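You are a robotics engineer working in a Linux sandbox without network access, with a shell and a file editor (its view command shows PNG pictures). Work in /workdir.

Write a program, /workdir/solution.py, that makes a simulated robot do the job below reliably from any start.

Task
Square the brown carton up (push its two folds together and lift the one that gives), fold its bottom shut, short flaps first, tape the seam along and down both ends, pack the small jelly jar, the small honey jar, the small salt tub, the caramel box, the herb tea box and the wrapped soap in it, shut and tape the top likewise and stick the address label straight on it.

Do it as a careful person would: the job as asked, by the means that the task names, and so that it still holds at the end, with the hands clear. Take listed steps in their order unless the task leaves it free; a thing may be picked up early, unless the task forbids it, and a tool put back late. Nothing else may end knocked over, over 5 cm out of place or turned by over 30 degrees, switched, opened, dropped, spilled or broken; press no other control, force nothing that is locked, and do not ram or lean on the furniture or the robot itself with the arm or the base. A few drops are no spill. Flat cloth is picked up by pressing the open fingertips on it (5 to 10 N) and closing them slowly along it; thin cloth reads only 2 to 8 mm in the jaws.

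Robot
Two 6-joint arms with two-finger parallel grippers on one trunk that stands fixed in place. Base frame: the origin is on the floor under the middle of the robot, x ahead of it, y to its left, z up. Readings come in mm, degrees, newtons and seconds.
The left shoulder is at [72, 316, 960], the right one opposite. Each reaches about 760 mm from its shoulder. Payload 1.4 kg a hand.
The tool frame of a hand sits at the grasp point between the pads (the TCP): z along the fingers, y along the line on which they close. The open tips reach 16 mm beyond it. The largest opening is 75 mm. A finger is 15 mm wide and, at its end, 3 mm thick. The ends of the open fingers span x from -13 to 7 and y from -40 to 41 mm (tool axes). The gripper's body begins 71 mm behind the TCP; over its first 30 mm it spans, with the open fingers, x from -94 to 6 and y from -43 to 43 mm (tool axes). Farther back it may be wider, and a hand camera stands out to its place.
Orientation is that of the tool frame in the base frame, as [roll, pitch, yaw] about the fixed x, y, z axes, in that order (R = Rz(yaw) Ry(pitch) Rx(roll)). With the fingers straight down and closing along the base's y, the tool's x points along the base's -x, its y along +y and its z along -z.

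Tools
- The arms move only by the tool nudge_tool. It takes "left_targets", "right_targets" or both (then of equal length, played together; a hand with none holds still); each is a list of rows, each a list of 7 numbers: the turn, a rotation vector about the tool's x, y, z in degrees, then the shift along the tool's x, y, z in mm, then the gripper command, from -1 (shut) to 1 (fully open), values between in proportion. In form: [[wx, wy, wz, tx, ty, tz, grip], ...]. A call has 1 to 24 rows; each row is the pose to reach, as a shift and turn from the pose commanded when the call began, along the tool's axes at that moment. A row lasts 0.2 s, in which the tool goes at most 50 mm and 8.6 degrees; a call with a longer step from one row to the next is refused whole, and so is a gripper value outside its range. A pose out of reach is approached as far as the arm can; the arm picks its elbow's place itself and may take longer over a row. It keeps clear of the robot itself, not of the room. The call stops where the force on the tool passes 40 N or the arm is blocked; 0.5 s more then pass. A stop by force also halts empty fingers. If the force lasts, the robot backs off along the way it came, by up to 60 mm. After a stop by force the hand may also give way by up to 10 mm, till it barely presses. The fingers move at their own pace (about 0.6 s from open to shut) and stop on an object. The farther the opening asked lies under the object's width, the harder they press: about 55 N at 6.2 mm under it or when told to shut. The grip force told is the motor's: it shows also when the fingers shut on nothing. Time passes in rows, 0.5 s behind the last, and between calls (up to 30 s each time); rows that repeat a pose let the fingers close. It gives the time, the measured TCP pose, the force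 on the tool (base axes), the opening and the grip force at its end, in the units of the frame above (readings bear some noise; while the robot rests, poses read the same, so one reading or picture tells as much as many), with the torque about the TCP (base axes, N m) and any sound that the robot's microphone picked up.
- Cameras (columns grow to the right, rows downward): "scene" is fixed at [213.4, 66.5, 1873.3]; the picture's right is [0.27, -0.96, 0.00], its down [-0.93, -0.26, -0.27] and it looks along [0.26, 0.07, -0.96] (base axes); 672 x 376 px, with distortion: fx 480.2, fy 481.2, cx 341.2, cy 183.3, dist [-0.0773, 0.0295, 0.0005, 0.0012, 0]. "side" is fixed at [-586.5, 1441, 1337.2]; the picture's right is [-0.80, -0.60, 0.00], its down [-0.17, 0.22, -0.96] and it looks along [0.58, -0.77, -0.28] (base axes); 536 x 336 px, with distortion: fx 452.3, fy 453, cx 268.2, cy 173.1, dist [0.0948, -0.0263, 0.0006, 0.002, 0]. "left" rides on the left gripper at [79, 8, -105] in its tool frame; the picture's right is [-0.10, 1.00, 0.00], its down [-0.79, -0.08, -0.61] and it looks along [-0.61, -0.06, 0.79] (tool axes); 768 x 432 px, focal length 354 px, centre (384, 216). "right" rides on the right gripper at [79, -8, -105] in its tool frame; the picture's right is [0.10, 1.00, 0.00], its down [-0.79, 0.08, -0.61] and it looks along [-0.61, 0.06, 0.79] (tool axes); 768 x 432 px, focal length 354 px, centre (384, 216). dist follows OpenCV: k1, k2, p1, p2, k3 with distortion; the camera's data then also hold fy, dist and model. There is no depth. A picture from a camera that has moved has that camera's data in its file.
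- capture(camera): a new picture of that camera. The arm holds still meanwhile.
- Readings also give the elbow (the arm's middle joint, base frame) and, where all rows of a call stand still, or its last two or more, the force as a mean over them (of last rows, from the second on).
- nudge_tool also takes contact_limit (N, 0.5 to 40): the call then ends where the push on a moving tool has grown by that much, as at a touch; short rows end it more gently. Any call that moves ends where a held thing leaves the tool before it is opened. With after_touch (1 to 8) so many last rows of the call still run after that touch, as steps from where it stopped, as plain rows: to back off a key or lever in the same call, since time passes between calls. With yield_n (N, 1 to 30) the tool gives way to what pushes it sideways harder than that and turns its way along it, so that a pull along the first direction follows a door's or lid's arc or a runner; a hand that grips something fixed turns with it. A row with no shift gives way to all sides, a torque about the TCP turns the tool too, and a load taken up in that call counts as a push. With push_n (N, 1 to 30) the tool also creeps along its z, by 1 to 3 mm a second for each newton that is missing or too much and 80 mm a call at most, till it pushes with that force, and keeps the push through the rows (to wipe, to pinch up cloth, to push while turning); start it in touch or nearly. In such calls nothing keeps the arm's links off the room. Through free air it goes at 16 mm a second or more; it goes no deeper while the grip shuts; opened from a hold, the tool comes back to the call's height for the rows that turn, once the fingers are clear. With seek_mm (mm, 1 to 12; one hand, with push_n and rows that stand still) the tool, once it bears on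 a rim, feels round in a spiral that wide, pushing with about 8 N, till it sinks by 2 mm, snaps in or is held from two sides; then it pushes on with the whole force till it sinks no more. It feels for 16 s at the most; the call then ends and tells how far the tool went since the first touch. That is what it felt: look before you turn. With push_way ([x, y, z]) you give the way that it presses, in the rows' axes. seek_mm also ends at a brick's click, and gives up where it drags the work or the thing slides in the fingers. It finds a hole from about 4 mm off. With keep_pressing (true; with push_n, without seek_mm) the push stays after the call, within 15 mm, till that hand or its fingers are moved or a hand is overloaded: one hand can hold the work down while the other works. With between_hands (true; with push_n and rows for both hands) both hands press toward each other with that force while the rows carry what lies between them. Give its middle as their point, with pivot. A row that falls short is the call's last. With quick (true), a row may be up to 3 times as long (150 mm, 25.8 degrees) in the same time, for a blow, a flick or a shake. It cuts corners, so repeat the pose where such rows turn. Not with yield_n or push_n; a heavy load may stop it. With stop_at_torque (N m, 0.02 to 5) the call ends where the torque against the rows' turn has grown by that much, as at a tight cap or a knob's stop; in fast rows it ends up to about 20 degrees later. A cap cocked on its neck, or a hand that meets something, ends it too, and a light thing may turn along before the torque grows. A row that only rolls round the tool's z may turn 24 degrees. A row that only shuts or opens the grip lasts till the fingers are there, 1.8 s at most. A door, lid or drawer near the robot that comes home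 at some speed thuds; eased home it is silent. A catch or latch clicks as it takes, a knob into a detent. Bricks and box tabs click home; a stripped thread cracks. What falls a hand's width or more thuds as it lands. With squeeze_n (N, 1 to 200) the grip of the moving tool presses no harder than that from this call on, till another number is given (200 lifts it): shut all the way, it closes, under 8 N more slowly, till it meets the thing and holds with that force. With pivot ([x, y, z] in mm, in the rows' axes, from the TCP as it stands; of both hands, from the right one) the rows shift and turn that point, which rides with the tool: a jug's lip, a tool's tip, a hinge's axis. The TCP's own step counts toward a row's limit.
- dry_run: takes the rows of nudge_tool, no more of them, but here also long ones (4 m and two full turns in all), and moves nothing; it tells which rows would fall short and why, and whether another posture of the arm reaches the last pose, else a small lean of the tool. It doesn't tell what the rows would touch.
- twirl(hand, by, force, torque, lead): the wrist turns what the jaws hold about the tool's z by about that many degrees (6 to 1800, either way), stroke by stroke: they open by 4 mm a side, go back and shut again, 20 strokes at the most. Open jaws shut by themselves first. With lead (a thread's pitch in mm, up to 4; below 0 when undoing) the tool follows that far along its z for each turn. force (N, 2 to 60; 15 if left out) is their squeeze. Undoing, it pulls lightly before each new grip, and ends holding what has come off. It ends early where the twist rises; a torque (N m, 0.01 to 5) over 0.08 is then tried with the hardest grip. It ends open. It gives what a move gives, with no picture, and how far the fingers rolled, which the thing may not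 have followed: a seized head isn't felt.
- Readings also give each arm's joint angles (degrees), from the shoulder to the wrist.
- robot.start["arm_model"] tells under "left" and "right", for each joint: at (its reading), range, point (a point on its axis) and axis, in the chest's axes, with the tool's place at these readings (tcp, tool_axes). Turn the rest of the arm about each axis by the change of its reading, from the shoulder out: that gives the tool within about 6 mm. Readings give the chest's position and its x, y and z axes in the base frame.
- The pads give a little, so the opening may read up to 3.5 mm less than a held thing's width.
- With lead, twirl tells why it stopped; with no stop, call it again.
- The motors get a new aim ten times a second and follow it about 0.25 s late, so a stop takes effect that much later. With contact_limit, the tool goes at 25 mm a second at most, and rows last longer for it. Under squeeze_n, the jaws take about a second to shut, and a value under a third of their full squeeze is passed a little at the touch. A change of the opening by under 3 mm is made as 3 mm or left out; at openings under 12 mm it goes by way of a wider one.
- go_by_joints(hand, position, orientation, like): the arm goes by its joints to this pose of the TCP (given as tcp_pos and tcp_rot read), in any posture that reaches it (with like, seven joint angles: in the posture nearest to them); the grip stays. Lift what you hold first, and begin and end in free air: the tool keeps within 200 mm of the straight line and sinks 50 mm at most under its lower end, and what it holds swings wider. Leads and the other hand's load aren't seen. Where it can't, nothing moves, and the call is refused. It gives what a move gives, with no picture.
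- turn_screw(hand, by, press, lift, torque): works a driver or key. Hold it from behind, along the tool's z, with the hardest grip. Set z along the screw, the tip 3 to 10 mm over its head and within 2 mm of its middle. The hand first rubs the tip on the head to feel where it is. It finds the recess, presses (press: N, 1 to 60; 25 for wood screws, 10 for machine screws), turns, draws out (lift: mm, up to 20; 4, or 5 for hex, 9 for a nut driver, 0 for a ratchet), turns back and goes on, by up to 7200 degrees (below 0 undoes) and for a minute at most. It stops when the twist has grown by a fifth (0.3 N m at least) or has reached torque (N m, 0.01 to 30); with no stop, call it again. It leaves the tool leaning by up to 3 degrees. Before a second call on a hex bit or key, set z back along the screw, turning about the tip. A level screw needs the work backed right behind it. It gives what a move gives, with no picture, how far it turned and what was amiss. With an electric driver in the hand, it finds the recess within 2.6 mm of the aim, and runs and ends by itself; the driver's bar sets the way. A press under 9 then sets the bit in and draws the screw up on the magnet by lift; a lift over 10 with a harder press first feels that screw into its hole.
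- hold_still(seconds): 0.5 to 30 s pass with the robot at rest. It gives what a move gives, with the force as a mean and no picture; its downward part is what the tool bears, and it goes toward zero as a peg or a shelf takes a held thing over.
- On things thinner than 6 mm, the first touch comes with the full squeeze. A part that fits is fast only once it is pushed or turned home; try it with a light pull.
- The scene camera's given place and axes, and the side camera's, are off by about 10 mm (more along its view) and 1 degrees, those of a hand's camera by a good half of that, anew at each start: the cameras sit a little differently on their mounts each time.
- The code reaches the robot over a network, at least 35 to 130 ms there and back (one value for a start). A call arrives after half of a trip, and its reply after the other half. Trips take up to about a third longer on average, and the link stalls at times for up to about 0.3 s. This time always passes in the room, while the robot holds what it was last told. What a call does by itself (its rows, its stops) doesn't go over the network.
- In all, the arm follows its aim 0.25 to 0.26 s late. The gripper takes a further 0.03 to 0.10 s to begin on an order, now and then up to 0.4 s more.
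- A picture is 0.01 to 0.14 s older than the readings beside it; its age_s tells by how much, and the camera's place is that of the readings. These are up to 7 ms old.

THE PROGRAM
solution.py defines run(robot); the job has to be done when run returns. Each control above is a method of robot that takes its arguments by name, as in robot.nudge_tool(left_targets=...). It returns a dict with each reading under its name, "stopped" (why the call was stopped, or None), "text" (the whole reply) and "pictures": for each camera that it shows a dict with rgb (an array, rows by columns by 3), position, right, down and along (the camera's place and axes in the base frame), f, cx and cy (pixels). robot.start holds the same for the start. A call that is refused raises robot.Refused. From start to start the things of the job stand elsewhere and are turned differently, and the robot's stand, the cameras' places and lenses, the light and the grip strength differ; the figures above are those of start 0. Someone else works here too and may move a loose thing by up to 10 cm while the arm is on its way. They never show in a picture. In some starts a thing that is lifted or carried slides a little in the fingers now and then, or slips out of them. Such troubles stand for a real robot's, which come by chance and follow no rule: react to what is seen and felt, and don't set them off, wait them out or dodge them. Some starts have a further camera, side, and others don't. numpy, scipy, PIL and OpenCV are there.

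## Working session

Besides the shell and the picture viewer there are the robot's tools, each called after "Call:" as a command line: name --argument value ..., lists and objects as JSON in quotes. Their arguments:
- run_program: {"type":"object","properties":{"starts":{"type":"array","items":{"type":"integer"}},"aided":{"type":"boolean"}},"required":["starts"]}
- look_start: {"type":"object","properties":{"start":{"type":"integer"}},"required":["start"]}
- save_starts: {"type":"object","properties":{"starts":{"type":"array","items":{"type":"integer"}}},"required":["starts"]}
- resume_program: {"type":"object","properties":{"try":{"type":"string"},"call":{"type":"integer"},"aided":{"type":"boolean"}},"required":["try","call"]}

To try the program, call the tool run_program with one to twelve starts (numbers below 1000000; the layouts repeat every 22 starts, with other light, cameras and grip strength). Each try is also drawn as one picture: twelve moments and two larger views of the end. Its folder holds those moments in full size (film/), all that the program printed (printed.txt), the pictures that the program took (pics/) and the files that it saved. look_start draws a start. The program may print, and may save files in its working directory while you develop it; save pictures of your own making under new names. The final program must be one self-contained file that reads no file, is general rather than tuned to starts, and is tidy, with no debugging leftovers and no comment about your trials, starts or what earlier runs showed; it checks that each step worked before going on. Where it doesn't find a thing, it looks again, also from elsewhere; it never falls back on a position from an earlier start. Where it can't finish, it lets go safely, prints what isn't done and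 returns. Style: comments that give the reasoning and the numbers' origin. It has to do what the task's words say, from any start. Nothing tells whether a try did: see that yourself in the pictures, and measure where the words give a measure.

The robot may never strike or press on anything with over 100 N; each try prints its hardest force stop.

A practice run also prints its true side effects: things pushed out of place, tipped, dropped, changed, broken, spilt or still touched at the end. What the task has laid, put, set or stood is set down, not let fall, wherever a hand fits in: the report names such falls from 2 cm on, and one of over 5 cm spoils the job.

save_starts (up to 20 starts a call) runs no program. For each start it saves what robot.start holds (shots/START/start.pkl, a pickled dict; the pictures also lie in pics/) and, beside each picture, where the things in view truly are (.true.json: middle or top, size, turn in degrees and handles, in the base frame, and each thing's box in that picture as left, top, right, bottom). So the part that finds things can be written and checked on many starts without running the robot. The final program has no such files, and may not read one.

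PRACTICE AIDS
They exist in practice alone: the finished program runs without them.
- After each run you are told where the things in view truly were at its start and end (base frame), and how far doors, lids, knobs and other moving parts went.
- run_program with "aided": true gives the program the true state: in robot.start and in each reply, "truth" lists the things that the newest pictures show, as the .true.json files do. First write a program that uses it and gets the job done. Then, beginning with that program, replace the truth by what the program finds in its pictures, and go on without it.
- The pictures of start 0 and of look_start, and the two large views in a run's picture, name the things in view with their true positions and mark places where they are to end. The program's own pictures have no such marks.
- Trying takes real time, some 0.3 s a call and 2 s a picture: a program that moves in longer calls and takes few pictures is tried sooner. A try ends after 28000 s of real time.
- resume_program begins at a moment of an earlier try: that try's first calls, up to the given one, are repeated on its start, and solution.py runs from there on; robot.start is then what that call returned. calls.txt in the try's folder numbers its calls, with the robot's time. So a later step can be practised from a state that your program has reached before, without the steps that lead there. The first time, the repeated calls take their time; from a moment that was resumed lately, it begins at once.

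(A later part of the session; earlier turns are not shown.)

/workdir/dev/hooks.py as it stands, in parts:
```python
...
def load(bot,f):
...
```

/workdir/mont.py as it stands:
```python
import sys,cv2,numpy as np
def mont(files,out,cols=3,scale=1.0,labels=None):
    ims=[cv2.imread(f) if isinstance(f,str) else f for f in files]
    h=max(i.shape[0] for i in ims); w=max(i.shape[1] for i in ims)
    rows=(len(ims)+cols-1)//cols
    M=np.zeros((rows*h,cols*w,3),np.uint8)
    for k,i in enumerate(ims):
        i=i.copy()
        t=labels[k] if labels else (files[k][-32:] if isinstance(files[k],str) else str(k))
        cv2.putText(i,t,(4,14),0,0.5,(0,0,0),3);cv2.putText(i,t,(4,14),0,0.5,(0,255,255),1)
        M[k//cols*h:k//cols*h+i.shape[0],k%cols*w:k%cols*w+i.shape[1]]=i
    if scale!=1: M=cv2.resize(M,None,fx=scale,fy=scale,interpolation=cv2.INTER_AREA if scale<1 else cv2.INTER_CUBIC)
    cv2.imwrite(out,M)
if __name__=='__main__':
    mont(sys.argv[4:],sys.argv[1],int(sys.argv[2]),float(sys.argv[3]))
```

```bash
cd /workdir && P=runs/126_start160/pics && python3 mont.py v/a.png 3 0.65 $P/506_scene.png $P/507_right.png $P/510_right.png $P/512_right.png $P/516_right.png $P/520_right.png $P/530_right.png $P/533_right.png $P/543_right.png; for n in 507 510 512 516 520 530 533 543; do python3 -c "
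import json;c=json.load(open('$P/${n}_right.json'));print($n,[round(x) for x in c['position']],[round(x,2) for x in c['along']])"; done; cat dev/off.py; cat src/d_things.py | sed -n 1,260p
```

```text
507 [234, -333, 1058] [0.52, 0.71, -0.47]
510 [249, -350, 1089] [0.49, 0.01, -0.87]
512 [415, -610, 964] [-0.02, 0.33, -0.95]
516 [420, -613, 968] [-0.03, 0.31, -0.95]
520 [420, -612, 968] [-0.04, 0.32, -0.95]
530 [234, -334, 1060] [0.52, 0.71, -0.47]
533 [520, -480, 884] [0.47, 0.8, -0.38]
543 [236, -333, 1057] [0.52, 0.71, -0.47]
"""offline harness"""
import glob,pickle,sys,os,time,json
exec('\n'.join(open(f).read() for f in sorted(glob.glob('/workdir/src/*.py'))+['/workdir/dev/hooks.py']))
sys.path.insert(0,'/workdir'); from mont import mont
class Fake: pass
def blank():
    r=Fake(); r.start=pickle.load(open('/workdir/shots/17/start.pkl','rb')); return Bot(r)
def folder(run,s): return f'/workdir/runs/{int(run):03d}_start{s}'
def state(run,s,ck):
    b=blank(); load(b,f'{folder(run,s)}/ck_{ck}.pkl'); return b
def pictures(run,s,pick=lambda L:True,raw=False,b=None):
    """views as the program had them; raw: without calibration"""
    d=folder(run,s); b=b or blank(); views=[]; T={}
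    Ls=pickle.load(open(d+'/pics.pkl','rb')); files=sorted(glob.glob(d+'/pics/*.png'),key=lambda f:int(os.path.basename(f).split('_')[0]))[-len(Ls):]
    for L,file in zip(Ls,files):
        assert L['cam'] in file
        if not pick(L): continue
        b.reading=L['r']
        for a in b.arms:
            a.__dict__.update({k:v for k,v in L['arms'][a.name].items() if k!='error'})
            if not raw: a.error[:]=L['arms'][a.name]['error']; a.recalibrate()
        if not raw: b.scene_error[:]=L['scene_error']
        v=View(dict(L['pic'],rgb=cv2.imread(file)[:,:,::-1].copy()),b,getattr(b,L['cam'],None)); v.L=L; views.append(v)
        T.update({t['name']:t for t in L['r'].get('truth',[])})
    return b,views,T
def draw(v,things,others=()):
    im=np.clip(v.rgb*120,0,255).astype(np.uint8)[:,:,::-1].copy(); im[v.hidden>0]=im[v.hidden>0]//2+V(60,0,0).astype(np.uint8)
    for t in things:
        if t.x is None: continue
        rows,h=outline(v,t,others)
        if len(rows):
            o,d=find_edges(v.map(t.colour),h,rows,3)
            for r,o,d in zip(rows,o,d): cv2.circle(im,tuple(np.rint(r[3:5]).astype(int).tolist()),1,(0,255,0) if d>.2 and abs(o)<2 else (0,0,255),-1)
    return im[::-1,::-1].copy() if v.arm else im
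class Sim:
    """ideal stand-in: arms go where told; for catching bugs and clearances"""
    def __init__(s,b): s.b=b; s.t=0
    def reading(s):
        r=dict(s.b.reading); r.update(clock=s.t,stopped=None,text='')
        for a in s.b.arms:
            p,R,_=forward(a.side,a.goal); r[a.name+'_tcp_pos']=p; r[a.name+'_tcp_rot']=Rotation.from_matrix(R).as_euler('xyz',degrees=True)
            g=(a.grip+1)*37.5; r[a.name+'_finger_gap']=g if g>1 else s.width(a)
        return r
    def width(s,a):
        p,R=a.aim
        if a.held is not None and len(a.held)==1: return s.w
        if a.side==1 and (a.held is not None or norm(s.b.gun.p-p)<70): return 23
        for t in s.b.items:
            if norm(t.p+Z*45-p)<35: s.w=width_in(t,R)-1; return s.w
        return 3 if DEV.get('flap',1) else 0
    def nudge_tool(s,**k): s.b.heard+='rip'; s.t+=.5+.2*len(k.get('left_targets') or k['right_targets']); return s.reading()
    def go_by_joints(s,**k): return s.reading()
    def hold_still(s,seconds): s.t+=seconds; return s.reading()
def dry(b,*fs,verbose=0):
    global follow,st,gt,LOG,glance,recognise,it,lt,bare
    glance=it=lt=lambda *a:True; bare=lambda b:0
    def recognise(bot,c,*o,**k): watch(bot,*bot.arms); bot.things[0]=bot.carton=c; c.x[3]=91; return []
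    b.robot=Sim(b); b.reading=b.robot.reading(); st=gt=lambda *a:None
    def follow(bot,t,*c):
        return 0
    out=[]; mins={}
    def play(self,plans,**kw):
        n=max(map(len,plans.values())); Q={a:np.array([r[0] for r in pl+pl[-1:]*(n-len(pl))]) for a,pl in plans.items()}
        for a,pl in plans.items():
            q=Q[a]; M=np.minimum(q-Q_LO,Q_HI-q); M[:,2]=np.minimum(M[:,2],q[:,2]-FORE_BEND-20); m=M.min(); j=M.min(0).argmin()+1
            mid,rad=a.balls(q,(pl[-1][1]+1)*37.5); o=self.other(a); om,orad=o.balls(Q.get(o,o.goal[None]))
            D={'table':mid[...,2]-TABLE,'mount':block_distance(mid,self.room[0]),'fence':block_distance(mid,self.room[1]),'arm':(norm(mid[:,:,None]-om[:,None])-orad).min(-1)}
            for t in self.things:
                if t is self.carton and not DEV.get('carton') or t is self.gun and norm(t.p-a.aim[0])<190 or isinstance(t,Item) and norm(t.p-a.aim[0])<170 and abs(a.aim[1][2,1])<.05 and (a.grip>-1 or a.held is not None): continue
                D[t.name[:5]]=distance(mid,t.blocks())
            c=(99,'')
            for k,d in D.items():
                d=d-rad; d[:,FINGER_ENDS]=99
                if k=='table' and a.held is not None: d[:,HAND_BALLS:HAND_BALLS+len(a.held)]=99
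                c=min(c,(d.min(),f'{k}{d.min(0).argmin()}'))
            who=_who(); k=who.split('<')[-1] if who.startswith(('go<','lift<')) else who.split('<')[0]; k=k+a.name[0].upper()
            e=mins.get(k,((99,0),(99,''))); mins[k]=min(e[0],(m,j)),min(e[1],c)
            if who.startswith('drag'): DEV['dragged']=1
        return _p(self,plans,**kw)
    Bot.play=play; LOG=print if verbose else (lambda *a:None); DEV['dragged']=0
    try:
        for f in fs: f(b)
    except Failed as e: print('FAILED',e)
    print(f't{b.robot.t:.0f}',' '.join(f'{k}:'+f'J{j}={m:.0f} '*int(m<4)+f'{w}={c:.0f}'*int(c<3) for k,((m,j),(c,w)) in mins.items() if m<4 or c<3))
# =====================================================================================
# The things of the job. Sizes are measured; colour classes take
# warm = (r - b) / sum, green = (2 g - r - b) / sum and the brightness, all against the table.
# =====================================================================================
def card(warm, green, bright):
    return ramp(warm, 0.04, 0.18)


def lit_card(warm, green, bright):
    return np.clip(warm * bright / 0.22, 0, 1.3)


def brown(warm, green, bright):
    return np.minimum(ramp(warm, 0.05, 0.11), ramp(abs(green), 0.11, 0.07))


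def vivid(warm, green, bright):
    return ramp(np.hypot(warm, green), 0.03, 0.17)


def grey(warm, green, bright):
    return np.minimum(ramp(np.hypot(warm, green), 0.07, 0.035), ramp(bright, 1.7, 1.3))


def gold(warm, green, bright):
    return np.minimum(ramp(warm, 0.07, 0.13), ramp(green, 0.045, 0.085))


def amber(warm, green, bright):
    return np.minimum(ramp(warm, 0.15, 0.25), ramp(green, -0.03, 0.01))


def orange(warm, green, bright):
    return np.minimum(ramp(warm, 0.22, 0.3), ramp(abs(green + 0.07), 0.09, 0.05))


def red(warm, green, bright):
    return ramp(green, -0.12, -0.22)


def blue(warm, green, bright):
    return ramp(warm, -0.05, -0.16)


def leaf(warm, green, bright):
    return ramp(green - warm, 0.03, 0.13)


def white(warm, green, bright):
    return np.minimum(ramp(bright, 0.95, 1.65), ramp(np.hypot(warm, green), 0.13, 0.07))


def dark(warm, green, bright):
    return np.minimum(ramp(bright, 0.9, 0.7), ramp(warm, 0.0, -0.06))


LONG, SHORT, FLAP, CARD = 220.0, 150.0, 76.0, 4.0
HALF = SHORT / 2 + CARD  # from the seam to a long wall's outside
RIM = {'a': 47.0, 'n': 50.5}  # the flaps' creases over the walls' middle: short and long flaps
FLAPS = ('a+', 'a-', 'n+', 'n-')


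class Carton(Thing):
    """x: the walls' middle (2), the long walls' heading, the walls' angle (90 is square), 4 flap angles.

    a runs along the long walls and n across them; a flap is named by the side that it hangs on.
    Lying on a long wall or on end, it has the flaps at work toward the robot; otherwise they are on top.
    """
    reaches, enough = (20, 14, 10, 7, 5, 3), (0.55, 60)
    slack = 6  # degrees by which a loose flap may differ from what is expected

    def __init__(self, x, state, taped=False):
        super().__init__('carton', card, np.array(x, float))
        self.state = state  # 'lying', 'on flaps', 'on end' or 'upright'
        self.taped = taped  # whether the flaps at work are

    @property
    def spread(self):
        """Tape fixes the flaps, and with them the walls' angle."""
        return V(25, 25, 10, 0.1 if self.taped or self.state in ('on end', 'upright') else 10, *[0.1 if self.taped else self.slack] * 4)

    def placed(self, x):
        """The middle and the axes: along the long walls, across them, toward the flaps at work."""
        a = toward(x[2])
        if self.state == 'lying':
            return V(x[0], x[1], TABLE + CARD + SHORT / 2 * sind(x[3])), a, Z, np.cross(a, Z)
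        if self.state == 'on end':
            return V(x[0], x[1], TABLE + CARD + LONG / 2), Z, np.cross(Z, a), -a
        return V(x[0], x[1], TABLE + RIM['n'] + (FLAP if self.state == 'on flaps' else CARD)), a, np.cross(Z, a), Z

    def panels(self, x):
        """Blocks for the walls, the flaps at work and the other flaps."""
        middle, a, n, w = self.placed(x)
        d = n * sind(x[3]) + a * cosd(x[3])
        walls, flaps, lower = [], [], []
        for key, angle in zip(FLAPS, x[4:]):
            sign, rim = (1 if key[1] == '+' else -1), RIM[key[0]]
            run, length, shift = (d, SHORT, a * LONG / 2) if key[0] == 'a' else (a, LONG, d * SHORT / 2)
            out = np.cross(run, w)
            out = out * np.sign(out @ shift) * sign
            wall = middle + sign * shift + out * CARD / 2
            walls.append(block(wall, (length / 2, rim, CARD / 2), np.c_[run, w, out]))
            for group, up, t in ((flaps, w, angle), (lower, -w, 90 * (self.state in ('on end', 'upright')))):
                reach, face = up * cosd(t) - out * sind(t), up * sind(t) + out * cosd(t)
                hinge = wall + up * rim - out * CARD / 2
                group.append(block(hinge + reach * FLAP / 2 + face * CARD / 2,
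                                   (length / 2 - 3, FLAP / 2, CARD / 2), np.c_[run, reach, face]))
        return walls, flaps, lower

    def parts(self, x):
        return [corners(b) for group in self.panels(x) for b in group]

    def blocks(self):
        return sum(self.panels(self.x), [])

    @property
    def yaws(self):
        return self.x[2] + np.arange(-48, 49, 8)

    def search(self, views, poses):
        """Scores poses by how much more card than anything else the carton's hull covers in the pictures."""
        hull = np.concatenate(self.parts(np.r_[0, 0, 0, self.x[3:]])) - Z * TABLE
        hull, score = hull[ConvexHull(hull.round(-1)).vertices], np.zeros(len(poses))
        along = toward(poses[:, 2])[:, None]
        hulls = poses[:, None] * LEVEL + along * hull[:, :1] + np.cross(Z, along) * hull[:, 1:2] + Z * (TABLE + hull[:, 2:])
        for view in views:
            gain = cv2.resize((view.map(card) / FULL - 0.5) * (view.hidden == 0), None, fx=1 / 8, fy=1 / 8, interpolation=cv2.INTER_AREA)
            pixels, depth = view.project(hulls)
            area = (view.K[0, 0] * 200 / 8 / max(300, norm(self.p - view.eye))) ** 2
            for i in np.nonzero(depth.min(1) > 20)[0]:
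                mask = np.zeros(gain.shape, np.uint8)
                fill(mask, (pixels[i] - 3.5) / 8)
                score[i] += gain[mask > 0].sum() / area
        return score

    def cover(self, views, flap, angle):
        """How much more card than anything else its outline would hold with one flap at this angle, in square cm."""
        total, parts = 0, self.parts(np.where(np.arange(8) == 4 + FLAPS.index(flap), angle, self.x))
        for view in views:
            mask = np.zeros(view.hidden.shape, np.uint8)
            for pixels, depth in map(view.project, parts):
                if depth.min() > 20:
                    fill(mask, pixels)
            gains = view.map(card)[(mask > 0) & (view.hidden == 0)] / FULL - 0.5
            total += gains.sum() * (norm(self.top - view.eye) / view.K[0, 0] / 10) ** 2
        return total

    @property
    def top(self):
        """The middle of the face that the shut flaps make."""
        return self.placed(self.x)[0] + Z * (RIM['n'] + 2)

    def expect(self, **angles):
        """Sets flap angles, named far (a+), near (a-), left (n+) and right (n-)."""
        for name, angle in angles.items():
            self.x[4 + ('far', 'near', 'left', 'right').index(name)] = angle


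class Sheet(Thing):
    """The upper faces of the flat carton. Its cut edges lie in shadow, so these give the sharper outline."""
    spread = V(40, 40, 10)
    reaches, enough = (20, 14, 8, 5, 3), (0.3, 60)
    yaws = np.arange(-150, -29, 6)

    def __init__(self, x=None):
        super().__init__('flat carton', lit_card, x)

    def parts(self, x):
        a = toward(x[2])  # to the right; the short wall lies on the left and slopes down to its fold
        faces = []
        for u0, u1, w0, w1 in ((-185, -35, -47, 47), (-35, 185, -50.5, 50.5), (-182, -39, 47, 123),
                               (-182, -39, -123, -47), (-31, 181, 50.5, 126.5), (-31, 181, -126.5, -50.5)):
            faces.append(np.array([V(x[0], x[1], TABLE + 13 + min(u + 35, 0) * 0.035) + a * u + np.cross(Z, a) * w
                                   for u in (u0, u1) for w in (w0, w1)]))
        return faces

    def blocks(self):
        return [block(self.p + Z * 7, (185, 127, 7), rot(Z, self.x[2]))]

    def probes(self):
        inside = grid(np.linspace(-165, 165, 6), np.linspace(-108, 108, 4), [10])
        outside = np.r_[grid((-205, 205), (-90, 0, 90), [5]), grid(np.linspace(-150, 150, 4), (-147, 147), [5])]
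        return [(inside, card, 1), (outside, card, 0)]


def ring(radius, z, count=8):
    return toward(np.arange(count) * 360 / count) * radius + Z * z


def rim(half_length, half_width, z):
    u, w = np.linspace(-half_length, half_length, 9), np.linspace(-half_width, half_width, 7)
    return np.r_[grid(u, w[[0, -1]], [z]), grid(u[[0, -1]], w, [z])]


def local(x, points):
    """Points given in a thing's own axes (heights over the table), in the base frame."""
    return V(x[0], x[1], TABLE) + np.asarray(points, float) @ rot(Z, x[2]).T


# Length, width and height; if it is round, the radii of its foot, shoulder and lid; the colours of its top and its sides.
GOODS = {'herb tea box': (V(50, 50, 64), None, leaf, leaf),
         'jelly jar': (V(52, 52, 62), (26, 26, 24), gold, red),
         'salt tub': (V(50, 50, 60), (24, 25.5, 25.5), brown, blue),
         'caramel box': (V(52, 40, 60), None, vivid, orange),
         'honey jar': (V(52, 52, 62), (26, 26, 24), gold, amber),
         'soap': (V(54, 42, 34), None, white, None)}


class Item(Thing):
    farthest = 740  # no hand reaches beyond that, and the pictures on the board look much like goods

    def __init__(self, name):
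        self.size, self.radii, self.top, self.side = GOODS[name]
        super().__init__(name, vivid if self.side else white)
        self.round = self.radii is not None
        self.weight, self.holder = 1.5 if self.round else 0.7, None
        self.hold = 0.75 * self.size[2]  # the height at which it is pinched: high, so that the hand needn't go deep into the carton
        self.turns = (0,) if self.round else range(0, 90 if self.size[0] == self.size[1] else 180, 30)

    def solid(self, x):
        length, width, height = self.size
        if self.round:
            return local(x, np.concatenate([ring(r, z, 20) for r, z in zip(self.radii, (0, height - 12, height))]))
        return local(x, grid((-length / 2, length / 2), (-width / 2, width / 2), (0, height)))

    def parts(self, x):
        # The soap's sides are as grey as the table: only its top stands out.
        return [self.solid(x) if self.side else self.solid(x)[1::2]]

    def bulk(self):
        return [self.solid(self.x)]

    def blocks(self):
        return [block(self.p + Z * self.size[2] / 2, self.size / 2, rot(Z, self.x[2]))]

    def probes(self):
        height = self.size[2]
        return [(ring(13, height, 6), self.top, 1), (ring(50, height), self.top, 0), (ring(60, 0), grey, 1)] \
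            + [(ring(20, 12), self.side, 1)] * bool(self.side)


class Gun(Thing):
    """x: the middle of the handle and the heading from there toward the roller. It lies on its side."""
    AXIS = 29.0  # the height of its middle plane
    yaws = np.arange(0, 360, 8)

    def __init__(self, x=None):
        super().__init__('tape gun', vivid, x)

    def parts(self, x):
        handle = np.r_[grid((-55, 69), (-12, 12), (17, 43)), grid((-55, 69), (-8, 8), (13, 47))]
        return [local(x, handle), local(x, np.r_[ring(53.5, 4, 24), ring(53.5, 55, 24)] + V(132, 25, 0))]

    def bulk(self):
        return self.parts(self.x) + [local(self.x, grid((190, 247), (-46, 0), (4, 54)))]

    def blocks(self):
        return [block(local(self.x, middle), half, rot(Z, self.x[2])) for middle, half in
                (((10, 0, 29), (66, 12, 17)), ((133, 20, 29), (54, 59, 29)), ((215, -23, 29), (33, 24, 29)))]
```

View /workdir/v/a.png

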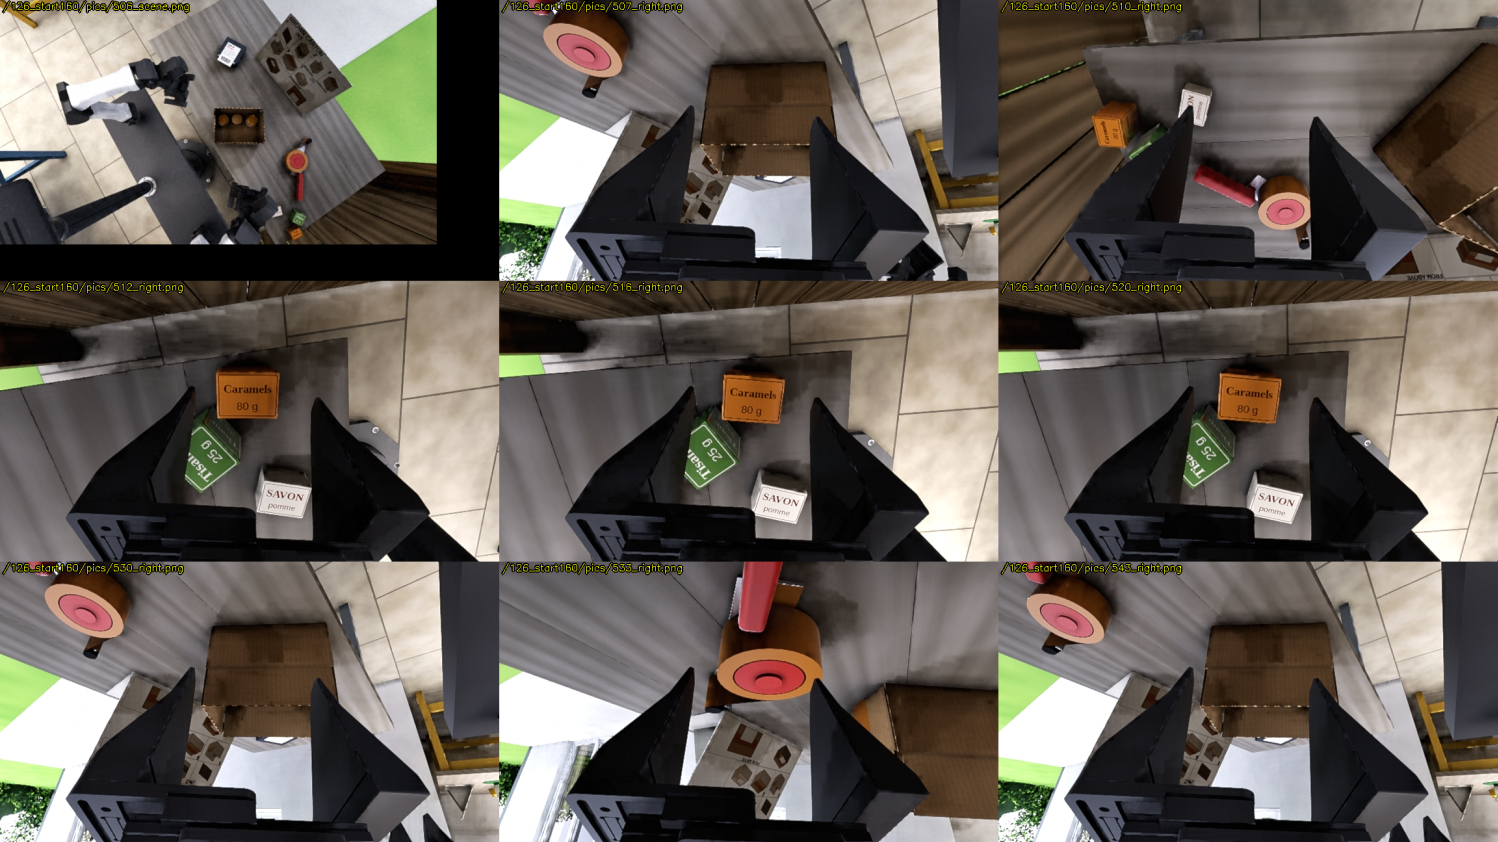

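View /workdir/v/tapes_126_4.png

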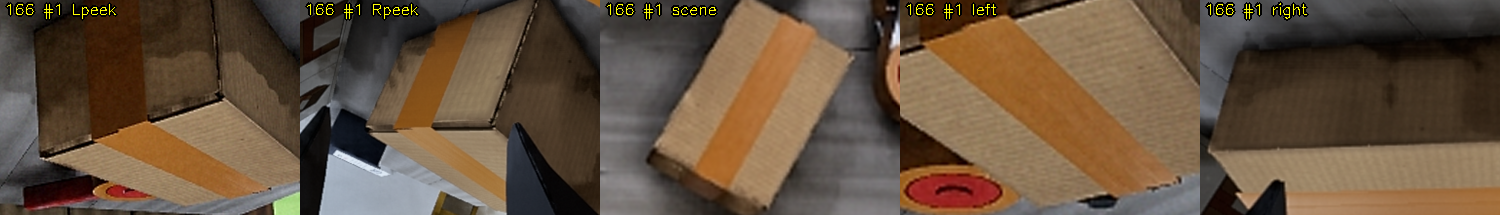

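```bash
cd /workdir && P=runs/126_start160/pics && ls $P | grep -E "png" | head -70 | tr '\n' ' '; python3 - <<'E'
import cv2,glob,os,sys
sys.path.insert(0,'/workdir'); from mont import mont
P='/workdir/runs/126_start160/pics'
fs=sorted(glob.glob(P+'/*_scene.png'),key=lambda f:int(os.path.basename(f).split('_')[0]))
ims=[cv2.resize(cv2.imread(f)[250:376,380:520],None,fx=1.2,fy=1.2) for f in fs]
mont(ims,'/workdir/v/a.png',9,1,[os.path.basename(f)[:3] for f in fs])
E
python3 mont.py v/b.png 2 0.8 $P/496_right.png $P/502_right.png
```

```text
000_left.png 000_right.png 000_scene.png 000_side.png 002_left.png 003_right.png 004_scene.png 006_left.png 007_right.png 009_left.png 010_right.png 013_left.png 014_right.png 016_left.png 017_right.png 020_right.png 022_left.png 023_right.png 026_left.png 028_left.png 029_right.png 032_left.png 033_right.png 035_left.png 036_right.png 040_scene.png 041_right.png 055_scene.png 056_left.png 057_right.png 059_right.png 070_right.png 083_scene.png 084_left.png 085_right.png 104_scene.png 105_left.png 106_right.png 109_scene.png 110_left.png 111_right.png 145_scene.png 146_left.png 147_right.png 150_scene.png 151_left.png 152_right.png 162_scene.png 163_right.png 179_scene.png 180_left.png 181_right.png 196_scene.png 197_left.png 198_right.png 213_scene.png 214_right.png 233_scene.png 234_left.png 248_scene.png 249_left.png 250_right.png 257_scene.png 258_left.png 259_right.png 261_scene.png 262_right.png 267_scene.png 268_left.png 356_scene.png 
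```

View /workdir/v/a.png

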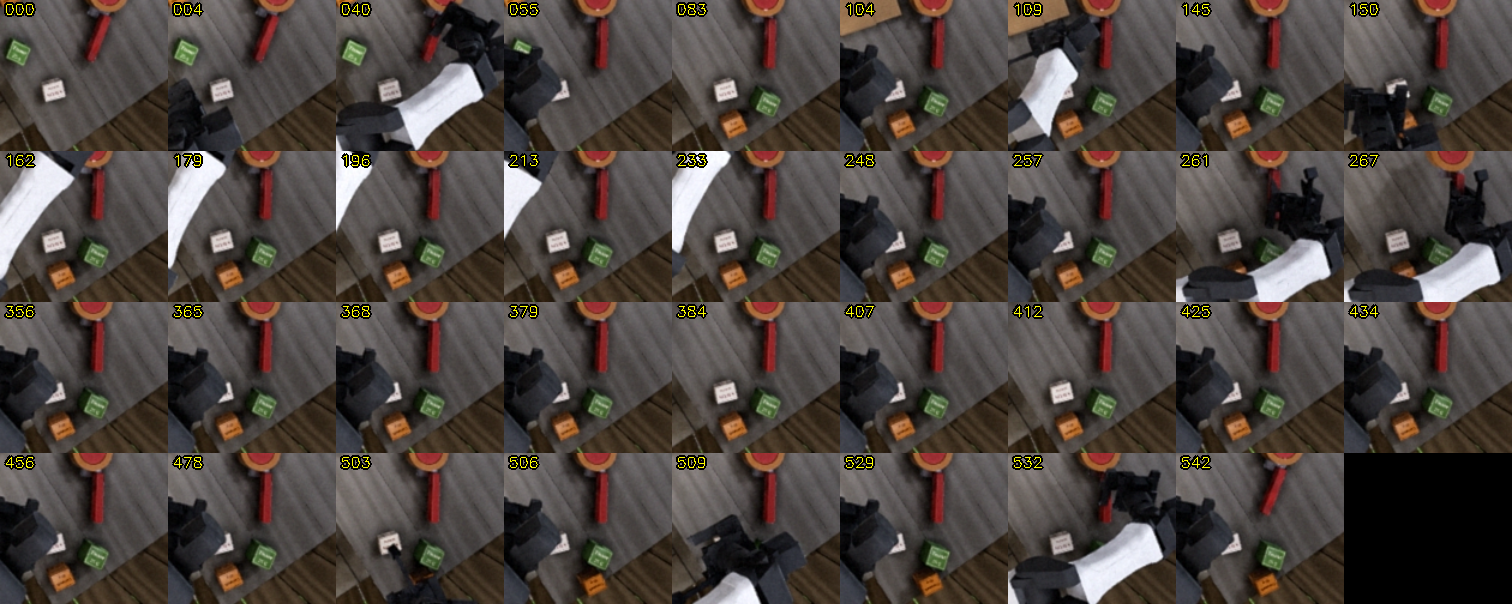

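View /workdir/v/b.png

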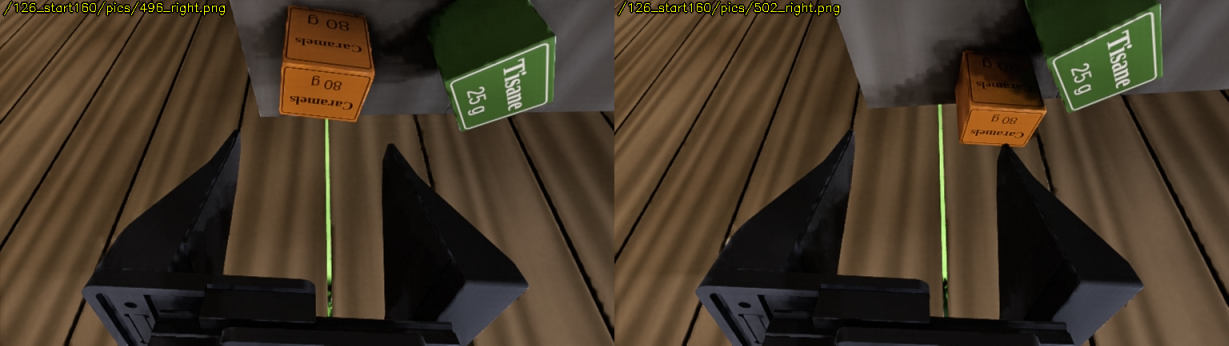

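```bash
cd /workdir && grep -n "set_aside\|easiest(\|take(bot\|put_aside\|standing_zone\|packing_zone" src/*.py; grep -n "def standing_zone" -A12 src/*.py; grep -n "def rate" -A32 src/b_arm.py; grep -n "def obstacles" -A12 src/b_arm.py; ls runs | grep -E "start(6|28|50|72|94|116|138)$" | tail; cat src/z_run.py
```

```text
src/f_carry.py:24:def take(bot, arm, item, choose):
src/f_carry.py:75:def easiest(bot, items):
src/f_carry.py:105:def put_aside(bot, arm, zone):
src/f_carry.py:111:def set_aside(bot, item, zone):
src/f_carry.py:119:    take(bot, arm, item, choose)
src/f_carry.py:120:    put_aside(bot, arm, zone)
src/f_carry.py:133:            set_aside(bot, item, zone + standing_zone(bot))
src/g_open.py:71:def standing_zone(bot):
src/g_open.py:114:    return zone + standing_zone(bot)
src/g_open.py:124:        set_aside(bot, easiest(bot, items), zone)
src/k_pack.py:83:        set_aside(bot, item, packing_zone(bot))
src/k_pack.py:84:    take(bot, arm, item, choose)
src/k_pack.py:117:def packing_zone(bot):
src/k_pack.py:126:            if (first := easiest(bot, [item])) is item:
src/k_pack.py:128:            set_aside(bot, first, packing_zone(bot) + [block(item.p, (70, 70, 99))])
src/z_run.py:34:                put_aside(bot, arm, packing_zone(bot))
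src/g_open.py:71:def standing_zone(bot):
src/g_open.py-72-    """What the carton sweeps as it is swung round at its places."""
src/g_open.py-73-    return [block(local(x, 0 * X), (125, 125, 99), rot(Z, turn)) for x in bot.places.values() for turn in (0, 30, 60)]
src/g_open.py-74-
src/g_open.py-75-
src/g_open.py-76-def choose_flat_place(bot):
src/g_open.py-77-    """Where the sheet is squared up: both hands get at its folds, and then the left one at a flap."""
src/g_open.py-78-    L, R, blocks = bot.left, bot.right, fixtures(bot)
src/g_open.py-79-    # Fingertips that go down to the table are rated 20 mm over it, and so the feeder counts as that much taller.
src/g_open.py-80-    taller = blocks + [(middle + Z * 20, *shape) for middle, *shape in bot.label.blocks()]
src/g_open.py-81-
src/g_open.py-82-    def merit(xs):
src/g_open.py-83-        total = rate_room(xs, np.r_[rim(185, 127, 10), rim(140, 90, 10)], blocks[1:], 25)
311:    def rate(self, arm, tcps, Rs, gap, blocks, room=20, touching=True, other=None, weight=1):
312-        """Merit of hand poses [choice, step]: their clearance up to `room` mm and their margin up to 15 degrees."""
313-        q, margin = arm.reach(tcps, np.broadcast_to(Rs, tcps.shape + (3,)))
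314-        merit = np.minimum(margin.min(-1), 15) - 100 * (margin.min(-1) < 2)
315-        within = merit > -50
316-        merit[within] += weight * np.minimum(self.clearance(arm, q[within], gap, blocks, touching, other).min(-1), room)
317-        return merit
318-
319-    def route(self, arm, to, R, grip=None, point=0 * X, spared=()):
320-        """Rows to a pose, by way of the two detours that keep best clear of everything (30 mm if they can)."""
321-        grip = arm.grip if grip is None else grip
322-        gap, blocks = (max(grip, arm.grip) + 1) * 37.5, self.obstacles(*spared)
323-        R = arm.within_reach(to, R, point)
324-        goal = arm.reach(to - R @ point, R)[0]
325-
326-        def cost(qa, qb, count):
327-            q = qa[..., None, :] + (qb - qa)[..., None, :] * np.linspace(0, 1, count)[:, None]
328-            p, Rs, _ = forward(arm.side, q)
329-            turn = np.arccos(np.clip(((Rs[..., 1:, :, :] * Rs[..., :-1, :, :]).sum((-1, -2)) - 1) / 2, -1, 1))
330-            rows = np.maximum(norm(np.diff(p, axis=-2)) / 44, np.degrees(turn) / 7.8).sum(-1)
331-            near = np.maximum(0, 30 - self.clearance(arm, q, gap, blocks))
332-            return rows * (1 + (near ** 2 / 60 + 3 * np.maximum(0, near - 24)).mean(-1)) + 0.3 * (rows > 0.01)
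333-
334-        outs, ins = arm.detours(arm.reach(*arm.aim)[0]), arm.detours(goal)
335-        total = cost(outs[0], outs, 5)[:, None] + cost(outs[:, None], ins[None], 12) + cost(ins, goal, 5)
336-        i, j = np.unravel_index(total.argmin(), total.shape)
337-        ways = [arm.real(q) for q in [outs[i]] * bool(i) + [ins[j]] * bool(j)] + [(to - R @ point, R)]
338-        pace = 0.55 if arm.load and arm.load[0] > 3 else 1  # the gun is long and heavy, and is carried gently
339-        return arm.plan([(*way, grip, 0 * X) for way in ways], step=44 * pace, turn=7.8 * pace, by_joints=True)
340-
341-    def go(self, arm, to, R, grip=None, **how):
342-        """Goes to a pose in free air."""
343-        for _ in range(3):
296:    def obstacles(self, *spared):
297-        return self.room + [b for t in self.things if t not in spared and t.x is not None for b in t.blocks()]
298-
299-    def clearance(self, arm, q, gap, blocks, touching=False, other=None):
300-        """How near the arm comes to anything at q[..., 6]. The finger ends may be meant to touch."""
301-        middles, radii = arm.balls(q, gap)
302-        d = middles[..., 2] - TABLE
303-        for box in blocks:
304-            d = np.minimum(d, block_distance(middles, box))
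305-        if touching:
306-            d[..., FINGER_ENDS] = 99
307-        for middle, radius in zip(*(other or self.other(arm).balls())):
308-            d = np.minimum(d, norm(middles - middle) - radius - 10)
056_start6
057_start6
094_start6
102_start6
108_start50
114_start72
117_start116
123_start138
# =====================================================================================
# The job
# =====================================================================================
def shut_bottom(bot):
    stand_on_flaps(bot)
    fold(bot)


def shut_top(bot):
    slide(bot, bot.places['folding top'] - 4 * Z)
    fold(bot)


STEPS = (('finding the things', lambda bot: survey(bot, look_round(bot))),
         ('squaring the carton up', square_up),
         ('folding its bottom shut', shut_bottom),
         ('taping the bottom', lambda bot: seal(bot, bot.places['bottom'])),
         ('turning the carton over', turn_over),
         ('packing it', pack),
         ('folding its top shut', shut_top),
         ('taping the top', lambda bot: seal(bot, bot.places['top'])),
         ('sticking the label on', stick_label),
         ('putting the tape gun back', return_gun))


def let_go_of_all(bot):
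    """Ends all pushes, sets down what the hands hold, and draws them off whatever they touch."""
    bot.move_both(*[(*arm.pose(), None, 0 * X) for arm in bot.arms], rows=4)
    for arm in bot.arms:
        if arm.held is not None and arm.load:
            if bot.gun not in bot.things and arm is bot.right:
                put_gun(bot)
            else:
                put_aside(bot, arm, packing_zone(bot))
        else:
            bot.move(arm, grip=max(arm.grip, opening(30)))
            back = arm.aim[0] - arm.aim[1][:, 2] * 60
            bot.move(arm, back, arm.reaching(arm.aim[1], back), step=20)


def attempt(bot, step):
    """Runs a step, and tells what kept it from being done."""
    try:
        step(bot)
    except (Failed, bot.robot.Refused) as trouble:
        return str(trouble)


def run(robot):
    bot = Bot(robot)
    for i, (_, step) in enumerate(STEPS):
        if trouble := attempt(bot, step):
            print(f'Stopped: {trouble}. Not done: ' + ', '.join(name for name, _ in STEPS[i:]) + '.')
            attempt(bot, let_go_of_all)
            attempt(bot, return_gun)
            break
    attempt(bot, rest)
```

```bash
cd /workdir && cat dev/hooks.py; cat dev/m.py; cat build.py; cat dev/ed.py; sed -n '/^def locate/,/^def /p' src/*.py; sed -n '/def confirm/,/^def /p' src/c_see.py src/d_things.py | head -60
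```

```text
# ---------------- dev hooks (never in the final file) ----------------
import pickle,glob,sys,time,os,json,traceback
np.set_printoptions(precision=1,suppress=True,linewidth=200)
_log=open('log.txt','w',buffering=1) if os.path.basename(os.getcwd())[:3].isdigit() else sys.stdout
def LOG(*a): print(*a,file=_log)
DEV={'n':0,'truth':{},'tn':{},'pics':[]}
_call=Bot.call
def _c(self,name,**kw):
    r=_call(self,name,**kw); DEV['n']+=1
    if name=='capture':
        for t in r.get('truth',[]): DEV['truth'][t['name']]=t; DEV['tn'][t['name']]=DEV['n']
        DEV['pics'].append(dict(n=DEV['n'],cam=kw['camera'],pic={k:v for k,v in r['pictures'][kw['camera']].items() if k!='rgb'},r=dict({k:v for k,v in self.reading.items() if k not in('pictures','text','arm_model')},truth=r.get('truth',[])),
            arms={a.name:{k:(np.copy(getattr(a,k)) if k in('lag','error') else getattr(a,k)) for k in('lag','error','load','push','held')} for a in self.arms},scene_error=self.scene_error.copy(),stage=DEV.get('stage'),things=[(type(t).__name__,t.name,getattr(t,'state',None),None if t.x is None else np.copy(t.x)) for t in self.things]))
    if name=='go_by_joints': a=getattr(self,kw['hand']); LOG('      anchored',((a.joints()-a.goal)/STICTION).round(1),round(r['clock']))
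    ex=[l for l in r['text'].split('\n') if any(w in l for w in('heard','leant','out of reach','slip','left the'))]
    if ex and ex[0].endswith('heard: rip') and not r.get('stopped'): LOG('   r rip')
    elif r.get('stopped') or ex: LOG('   !',DEV['n'],r.get('stopped') or '',' '.join(ex).replace('out of reach, approached as far as the arm can','')[:150])
    return r
Bot.call=_c
def _who():
    f=sys._getframe(2); o=[]
    while f and len(o)<2:
        if f.f_code.co_name not in('move','move_both','creep','play','_p','<listcomp>','<dictcomp>','<lambda>'): o.append(f'{f.f_code.co_name}')
        f=f.f_back
    return '<'.join(o)
_play=Bot.play
QUIET=('guide','swing')
def _p(self,plans,**kw):
    clear={a:self.clearance(a,np.array([r[0] for r in pl]),(pl[-1][1]+1)*37.5,self.room+[b for t in self.things if t.x is not None and t.name in('instruction board','label') for b in t.blocks()],True).min() for a,pl in plans.items()}
    ok=_play(self,plans,**kw)
    if _who().startswith('go<'):
        for a in plans:
            d=(a.joints()-a.goal)/STICTION
            if abs(d).max()>2.5: LOG('      dq',d.round(1))
    if _who().split('<')[0] not in QUIET: LOG(f"#{DEV['n']} t{self.reading['clock']:.0f} {_who()}",*[f"| {a.name[0]} {a.at(TIP).round().astype(int)} e{(a.pose()[0]-a.aim[0]).round().astype(int)} f{a.felt(a.push[1] if a.push is not None else TIP).round(1)} g{a.gap:.0f}"+(f' CLEAR{clear[a]:.0f}' if clear[a]<5 else '') for a in plans])
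    elif DEV.get('rolllog',0):
        R=self.right; M=rot(Z,self.carton.x[2]); LOG('   r',DEV['n'],roller(self).round(),'e',((R.at(ROLLER_IN_HAND)-R.aim[0]-R.aim[1]@ROLLER_IN_HAND)@M).round(),'p',(R.pushing@M).round(),'L',((self.left.at(TIP)-self.carton.top)@M).round())
    return ok
Bot.play=_p
NAMES={'herb tea box':'herb tea box','jelly jar':'small jelly jar','salt tub':'small salt tub','caramel box':'caramel box','honey jar':'small honey jar','soap':'wrapped soap','label':'address label','tape gun':'red tape gun'}
def err(t,T):
    u=T.get(NAMES.get(t.name))
    if t.name=='flat carton' and 'brown carton' in T: u=T['brown carton']; return t.x-np.r_[(V(*u['centre'])+toward(u['yaw'])*75)[:2],u['yaw']]
    if u is None or t.x is None: return None
    if t.name=='tape gun': return np.r_[t.x[:2]-u['handles'][0][:2],wrap(t.x[2]-u['yaw'])]
    if t.name=='label': return np.r_[t.x[:2]-u['centre'][:2],wrap(t.x[2]-u['yaw']-90)]
    return np.r_[t.x[:2]-u['centre'][:2],0 if t.round else wrap(t.x[2]-u['yaw'],90 if 'tea' in t.name else 180)]
def ctruth(fresh=3):
    T={k:t for k,t in DEV['truth'].items() if DEV['tn'][k]>DEV['n']-fresh}; o=''
    for k in ('brown carton','brown carton inside'):
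        if k in T: t=T[k]; o+=f" {k[6:7]}{k[13:15]} {[int(v) for v in t.get('centre',t.get('top'))]} yaw {t.get('yaw')} tilt {t.get('tilt')};"
    for k,t in sorted(T.items(),key=lambda kt:kt[0].split()[::-1]):
        if 'now' in t: o+=' '+''.join(w[0] for w in k.split()[2:4])+f"={t['now']:.0f}"
    return o
def st(bot,cam='scene'): bot.call('capture',camera=cam); LOG('      TRUE',ctruth(1))
def save(bot,name):
    robot,bot.robot,r=bot.robot,None,bot.reading; bot.reading=None
    pickle.dump((DEV['n'],r['clock'],r['left_tcp_pos'],r['right_tcp_pos'],DEV['truth']),open(f'ck_{name}.key','wb'))
    arms=[{k:v for k,v in a.__dict__.items() if k!='bot'} for a in bot.arms]
    def flat(v):
        if isinstance(v,Thing): return ('THING',id(v),type(v).__name__,{k:(('FN',x.__name__) if callable(x) else x) for k,x in v.__dict__.items()})
        if isinstance(v,Arm): return ('ARM',v.name)
        return [flat(x) for x in v] if isinstance(v,list) else v
    pickle.dump((arms,{k:flat(v) for k,v in bot.__dict__.items() if k not in('left','right','arms','robot','reading')}),open(f'ck_{name}.pkl','wb'))
    bot.robot,bot.reading=robot,r; LOG(f'CKPT {name} call {DEV["n"]} t {r["clock"]:.0f}')
def load(bot,f):
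    arms,rest_=pickle.load(open(f,'rb')); made={}
    for a,d in zip(bot.arms,arms): a.__dict__.update(d)
    def un(v):
        if isinstance(v,tuple) and len(v) and isinstance(v[0],str):
            if v[0]=='FN': return globals()[v[1]]
            if v[0]=='ARM': return getattr(bot,v[1])
            if v[0]=='THING':
                if v[1] not in made: t=made[v[1]]=object.__new__(globals()[v[2]]); t.__dict__.update({k:un(x) for k,x in v[3].items()})
                return made[v[1]]
        return [un(x) for x in v] if isinstance(v,list) else v
    bot.__dict__.update({k:un(v) for k,v in rest_.items()})
    for t in getattr(bot,'items',[]): t.hold=0.75*t.size[2]
    if not bot.greys: bot.greys={k:[V(95,90,86)] for k in('left','right','scene')}
def restore(bot):
    r=bot.reading
    if r['clock']<1: return None
    for f in sorted(sorted(glob.glob('/workdir/runs/*/ck_*.key'))[::-1],key=lambda f:round(abs(pickle.load(open(f,'rb'))[1]-r['clock']),1)):
        n,c,l,rr,T=pickle.load(open(f,'rb'))
        if abs(c-r['clock'])<1.5 and norm(V(*l)-r['left_tcp_pos'])<1 and norm(V(*rr)-r['right_tcp_pos'])<1:
            load(bot,f[:-3]+'pkl'); DEV['n']=n; DEV['truth']=T; DEV['tn']={k:-99 for k in T}; LOG('restored',f); return os.path.basename(f)[3:-4]
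    raise Exception('no checkpoint')
def stages(robot,steps):
    bot=Bot(robot); at=restore(bot)
    try:
        for name,f in steps:
            if at and name!=at: continue
            at=None; DEV['stage']=name; save(bot,name); f(bot)
        save(bot,'end'); print('DONE',round(bot.reading['clock']))
    except Exception as e:
        LOG('FAILED',DEV['stage'],traceback.format_exc()[-900:] if not isinstance(e,Failed) else e); print('FAILED',DEV['stage'],repr(e)[:200])
    pickle.dump(DEV['pics'],open('pics.pkl','wb'))
def report(bot):
    for t in bot.things:
        e=err(t,DEV['truth']); LOG('   ',t.name,None if t.x is None else t.x.round(),'err',e,round(t.support,2),t.found)

_follow=follow
def follow(bot,thing,*cams):
    t0=time.process_time(); d=_follow(bot,thing,*cams)
    LOG(f'    saw {thing.name} {thing.x.round()} moved {d:.0f} sup {thing.support:.2f}/{thing.found} cpu {time.process_time()-t0:.1f} err',err(thing,DEV['truth']),ctruth(len(cams)) if isinstance(thing,Carton) else ''); return d
_glance=glance
def glance(bot,*cams):
    x=bot.carton.x; ok=_glance(bot,*cams); t=bot.carton; LOG(f'    glance {t.x.round()} moved {norm(t.x[:2]-x[:2]):.0f} sup {t.support:.2f}/{t.found}',ctruth(len(cams))); return ok
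def s_survey(bot):
    survey(bot,look_round(bot)); report(bot); LOG('fence',bot.fence,'edge',bot.edge,bot.scene_error)
def gt(bot):
    bot.call('capture',camera='scene'); g=DEV['truth'].get('red tape gun'); c=bot.carton; _,a,n,_=c.placed(c.x); M=np.c_[a,n,Z]
    LOG('      roller',((bot.right.at(ROLLER_IN_HAND)-c.top)@M).round(),'f',(bot.right.felt(ROLLER_IN_HAND)@M).round(),'gun',groller(g,c,M) if DEV['tn'].get('red tape gun')==DEV['n'] else '',ctruth(1).split('cin')[-1][:62])

def groller(g,c,M):
    h=V(*g['handles'][0]); d=unit(V(*g['centre'])-h); w=unit(np.cross(d@M*V(1,0,1)@M.T,Z)); w=M[:,1]*1.0
    u=rot(w,11)@d; v=rot(w,-90)@u
    return 'true',((h+235*u-33*v-c.top)@M).round().tolist(),g['tilt']

def tt(bot,step):
    if not DEV.get('turnlog'): return
    L,R=bot.arms; m=local(bot.carton.x,V(step[0],0,step[1])); M=rot(Z,bot.carton.x[2])
    bot.call('capture',camera='scene'); T=DEV['truth']; t=T.get('brown carton',{}); u=T.get('brown carton inside',{}); d=(V(*u['top'])-V(*t['centre']))@M
    LOG([int(v) for v in step],'L',((L.at(TIP)-m)@M).round(),'R',((R.at(PAD)-m)@M).round(),'wall',((V(*t['centre'])-m)@M).round() if DEV['tn']['brown carton']==DEV['n'] else '',round(np.degrees(np.arctan2(d[0],d[2]))) if DEV['tn']['brown carton inside']==DEV['n'] else '')

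def it(bot):
    if not hasattr(bot.robot,'capture'): return
    bot.call('capture',camera='scene'); T=DEV['truth']; u=T.get('brown carton inside'); M=rot(Z,bot.carton.x[2])
    LOG('      ITEMS cin',u['top'],*[f"{k[:5]}{((V(*t['centre'])-u['top'])@M).round().astype(int)} t{t.get('tilt')}" for k,n in NAMES.items() for t in [T.get(n)] if t and DEV['tn'][n]==DEV['n'] and norm(V(*t['centre'])-u['top'])<170])

def lt(bot,*cams):
    if not hasattr(bot.robot,'capture'): return
    for c in cams or ('scene',): bot.call('capture',camera=c)
    T=DEV['truth']; t=T['address label']; c=bot.carton; M=rot(Z,c.x[2]); LOG('      LABEL',DEV['n']-DEV['tn']['address label'],t['centre'],((V(*t['centre'])-c.top)@M).round(),round(wrap(t['yaw']+90-T.get('brown carton',{'yaw':0})['yaw'],180)),t['tilt'],t['foot_top_z'],bot.heard); bot.heard=''

def _finit(self,*a): Exception.__init__(self,*a); LOG('   ! Failed:',*a)
Failed.__init__=_finit
def s_long(bot):
    fold_long(bot)
def s_home(bot):
    return_gun(bot); rest(bot)
def s_open(bot):
    square_up(bot)
DEV["rolllog"]=1
DSTEPS=[('survey',s_survey),('open',square_up),('stand',stand_on_flaps),
 ('fold',fold_short),('long',s_long),('seal',lambda b:seal(b,b.places['bottom'])),('turn',turn_over),('pack',pack),
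 ('slide',lambda b:slide(b,b.places['folding top']-4*Z)),('fold2',fold_short),('long2',s_long),('seal2',lambda b:seal(b,b.places['top'])),('label',stick_label),('home',s_home)]
def run(robot): stages(robot,DSTEPS)
"""build.py [dev main file]: solution.py = src/*.py (+ dev hooks + main)"""
import glob,sys
s='\n\n\n'.join(open(f).read().strip() for f in sorted(glob.glob('/workdir/src/*.py')))+'\n'
if not sys.argv[1:]: s=''.join(l for l in s.splitlines(True) if not l.rstrip().endswith('#D'))
if sys.argv[1:]: s+='\n\n'+open('/workdir/dev/hooks.py').read()+'\n'+open(sys.argv[1]).read()
compile(s,'solution.py','exec'); open('/workdir/solution.py','w').write(s); print(s.count('\n'),'lines')
import dis,builtins,types,os
os.chdir('/tmp'); G={'__name__':'x'}; code=compile(s,'solution.py','exec'); exec(code,G)
def scan(c):
    for i in dis.get_instructions(c):
        if i.opname=='LOAD_GLOBAL' and i.argval not in G and not hasattr(builtins,i.argval): print('UNDEFINED',i.argval,'in',c.co_name)
    for k in c.co_consts:
        if isinstance(k,types.CodeType): scan(k)
scan(code)
def sub(f,a,b):
    f='/workdir/src/'+f+'.py' if '/' not in f else f
    s=open(f).read(); assert s.count(a)==1,(f,a[:60],s.count(a)); open(f,'w').write(s.replace(a,b))
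def cut(f,a,b,new):
    """replaces from a up to (not including) b; b None = end"""
    f='/workdir/src/'+f+'.py' if '/' not in f else f
    s=open(f).read(); assert s.count(a)==1,(f,a[:60],s.count(a)); i=s.index(a); j=len(s) if b is None else s.index(b,i+1)
    open(f,'w').write(s[:i]+new+s[j:])
def locate(bot, views, thing, near=None, within=130):
    """Searches the table, or the part round `near`, and fits the best match. Tells whether it is convincing."""
    xs, ys = (np.arange(230, 960, 10), np.arange(-650, 800, 10)) if near is None else \
        (np.arange(c - within, c + within + 1, 10) for c in near[:2])
    poses = grid(xs[xs < thing.farthest], ys, thing.yaws)
    for box in bot.obstacles(thing):
        poses = poses[block_distance(poses * LEVEL + Z * box[0][2], box) > 12]
    score = thing.search(views, poses) if len(poses) else np.zeros(1)
    before, trials = thing.x, [(False, 0, 0, thing.x)]
    for _ in range(3):
        thing.score = score.max()
        if thing.score < 0.015 or max(trial[:2] for trial in trials) > (True, thing.enough[0] + 0.12):
            break
        pose = poses[score.argmax()]
        for turn in thing.turns:
            thing.x = before
            trials.append((thing.confirm(views, bot.things, pose + Z * turn), thing.support, thing.found, thing.x))
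        score = score * (norm((poses - pose) * V(1, 1, 2 * (len(thing.yaws) > 1))) > 40)
    good, thing.support, thing.found, x = max(trials, key=lambda trial: trial[:2])
    thing.x = x if good else before
    return good


def find_fence(views):
    def confirm(self, views, others, pose):
        """Fits the outline from this pose on, and tells whether enough of it was there."""
        self.x = pose if self.x is None else np.r_[pose, self.x[3:]]
        fit(views, [self], others, self.reaches)
        return self.support > self.enough[0] and self.found > self.enough[1]


def outline(view, thing, others):
    def confirm(self, views, others, pose):
        self.x = pose
        return self.score > 0.3


def locate(bot, views, thing, near=None, within=130):
```

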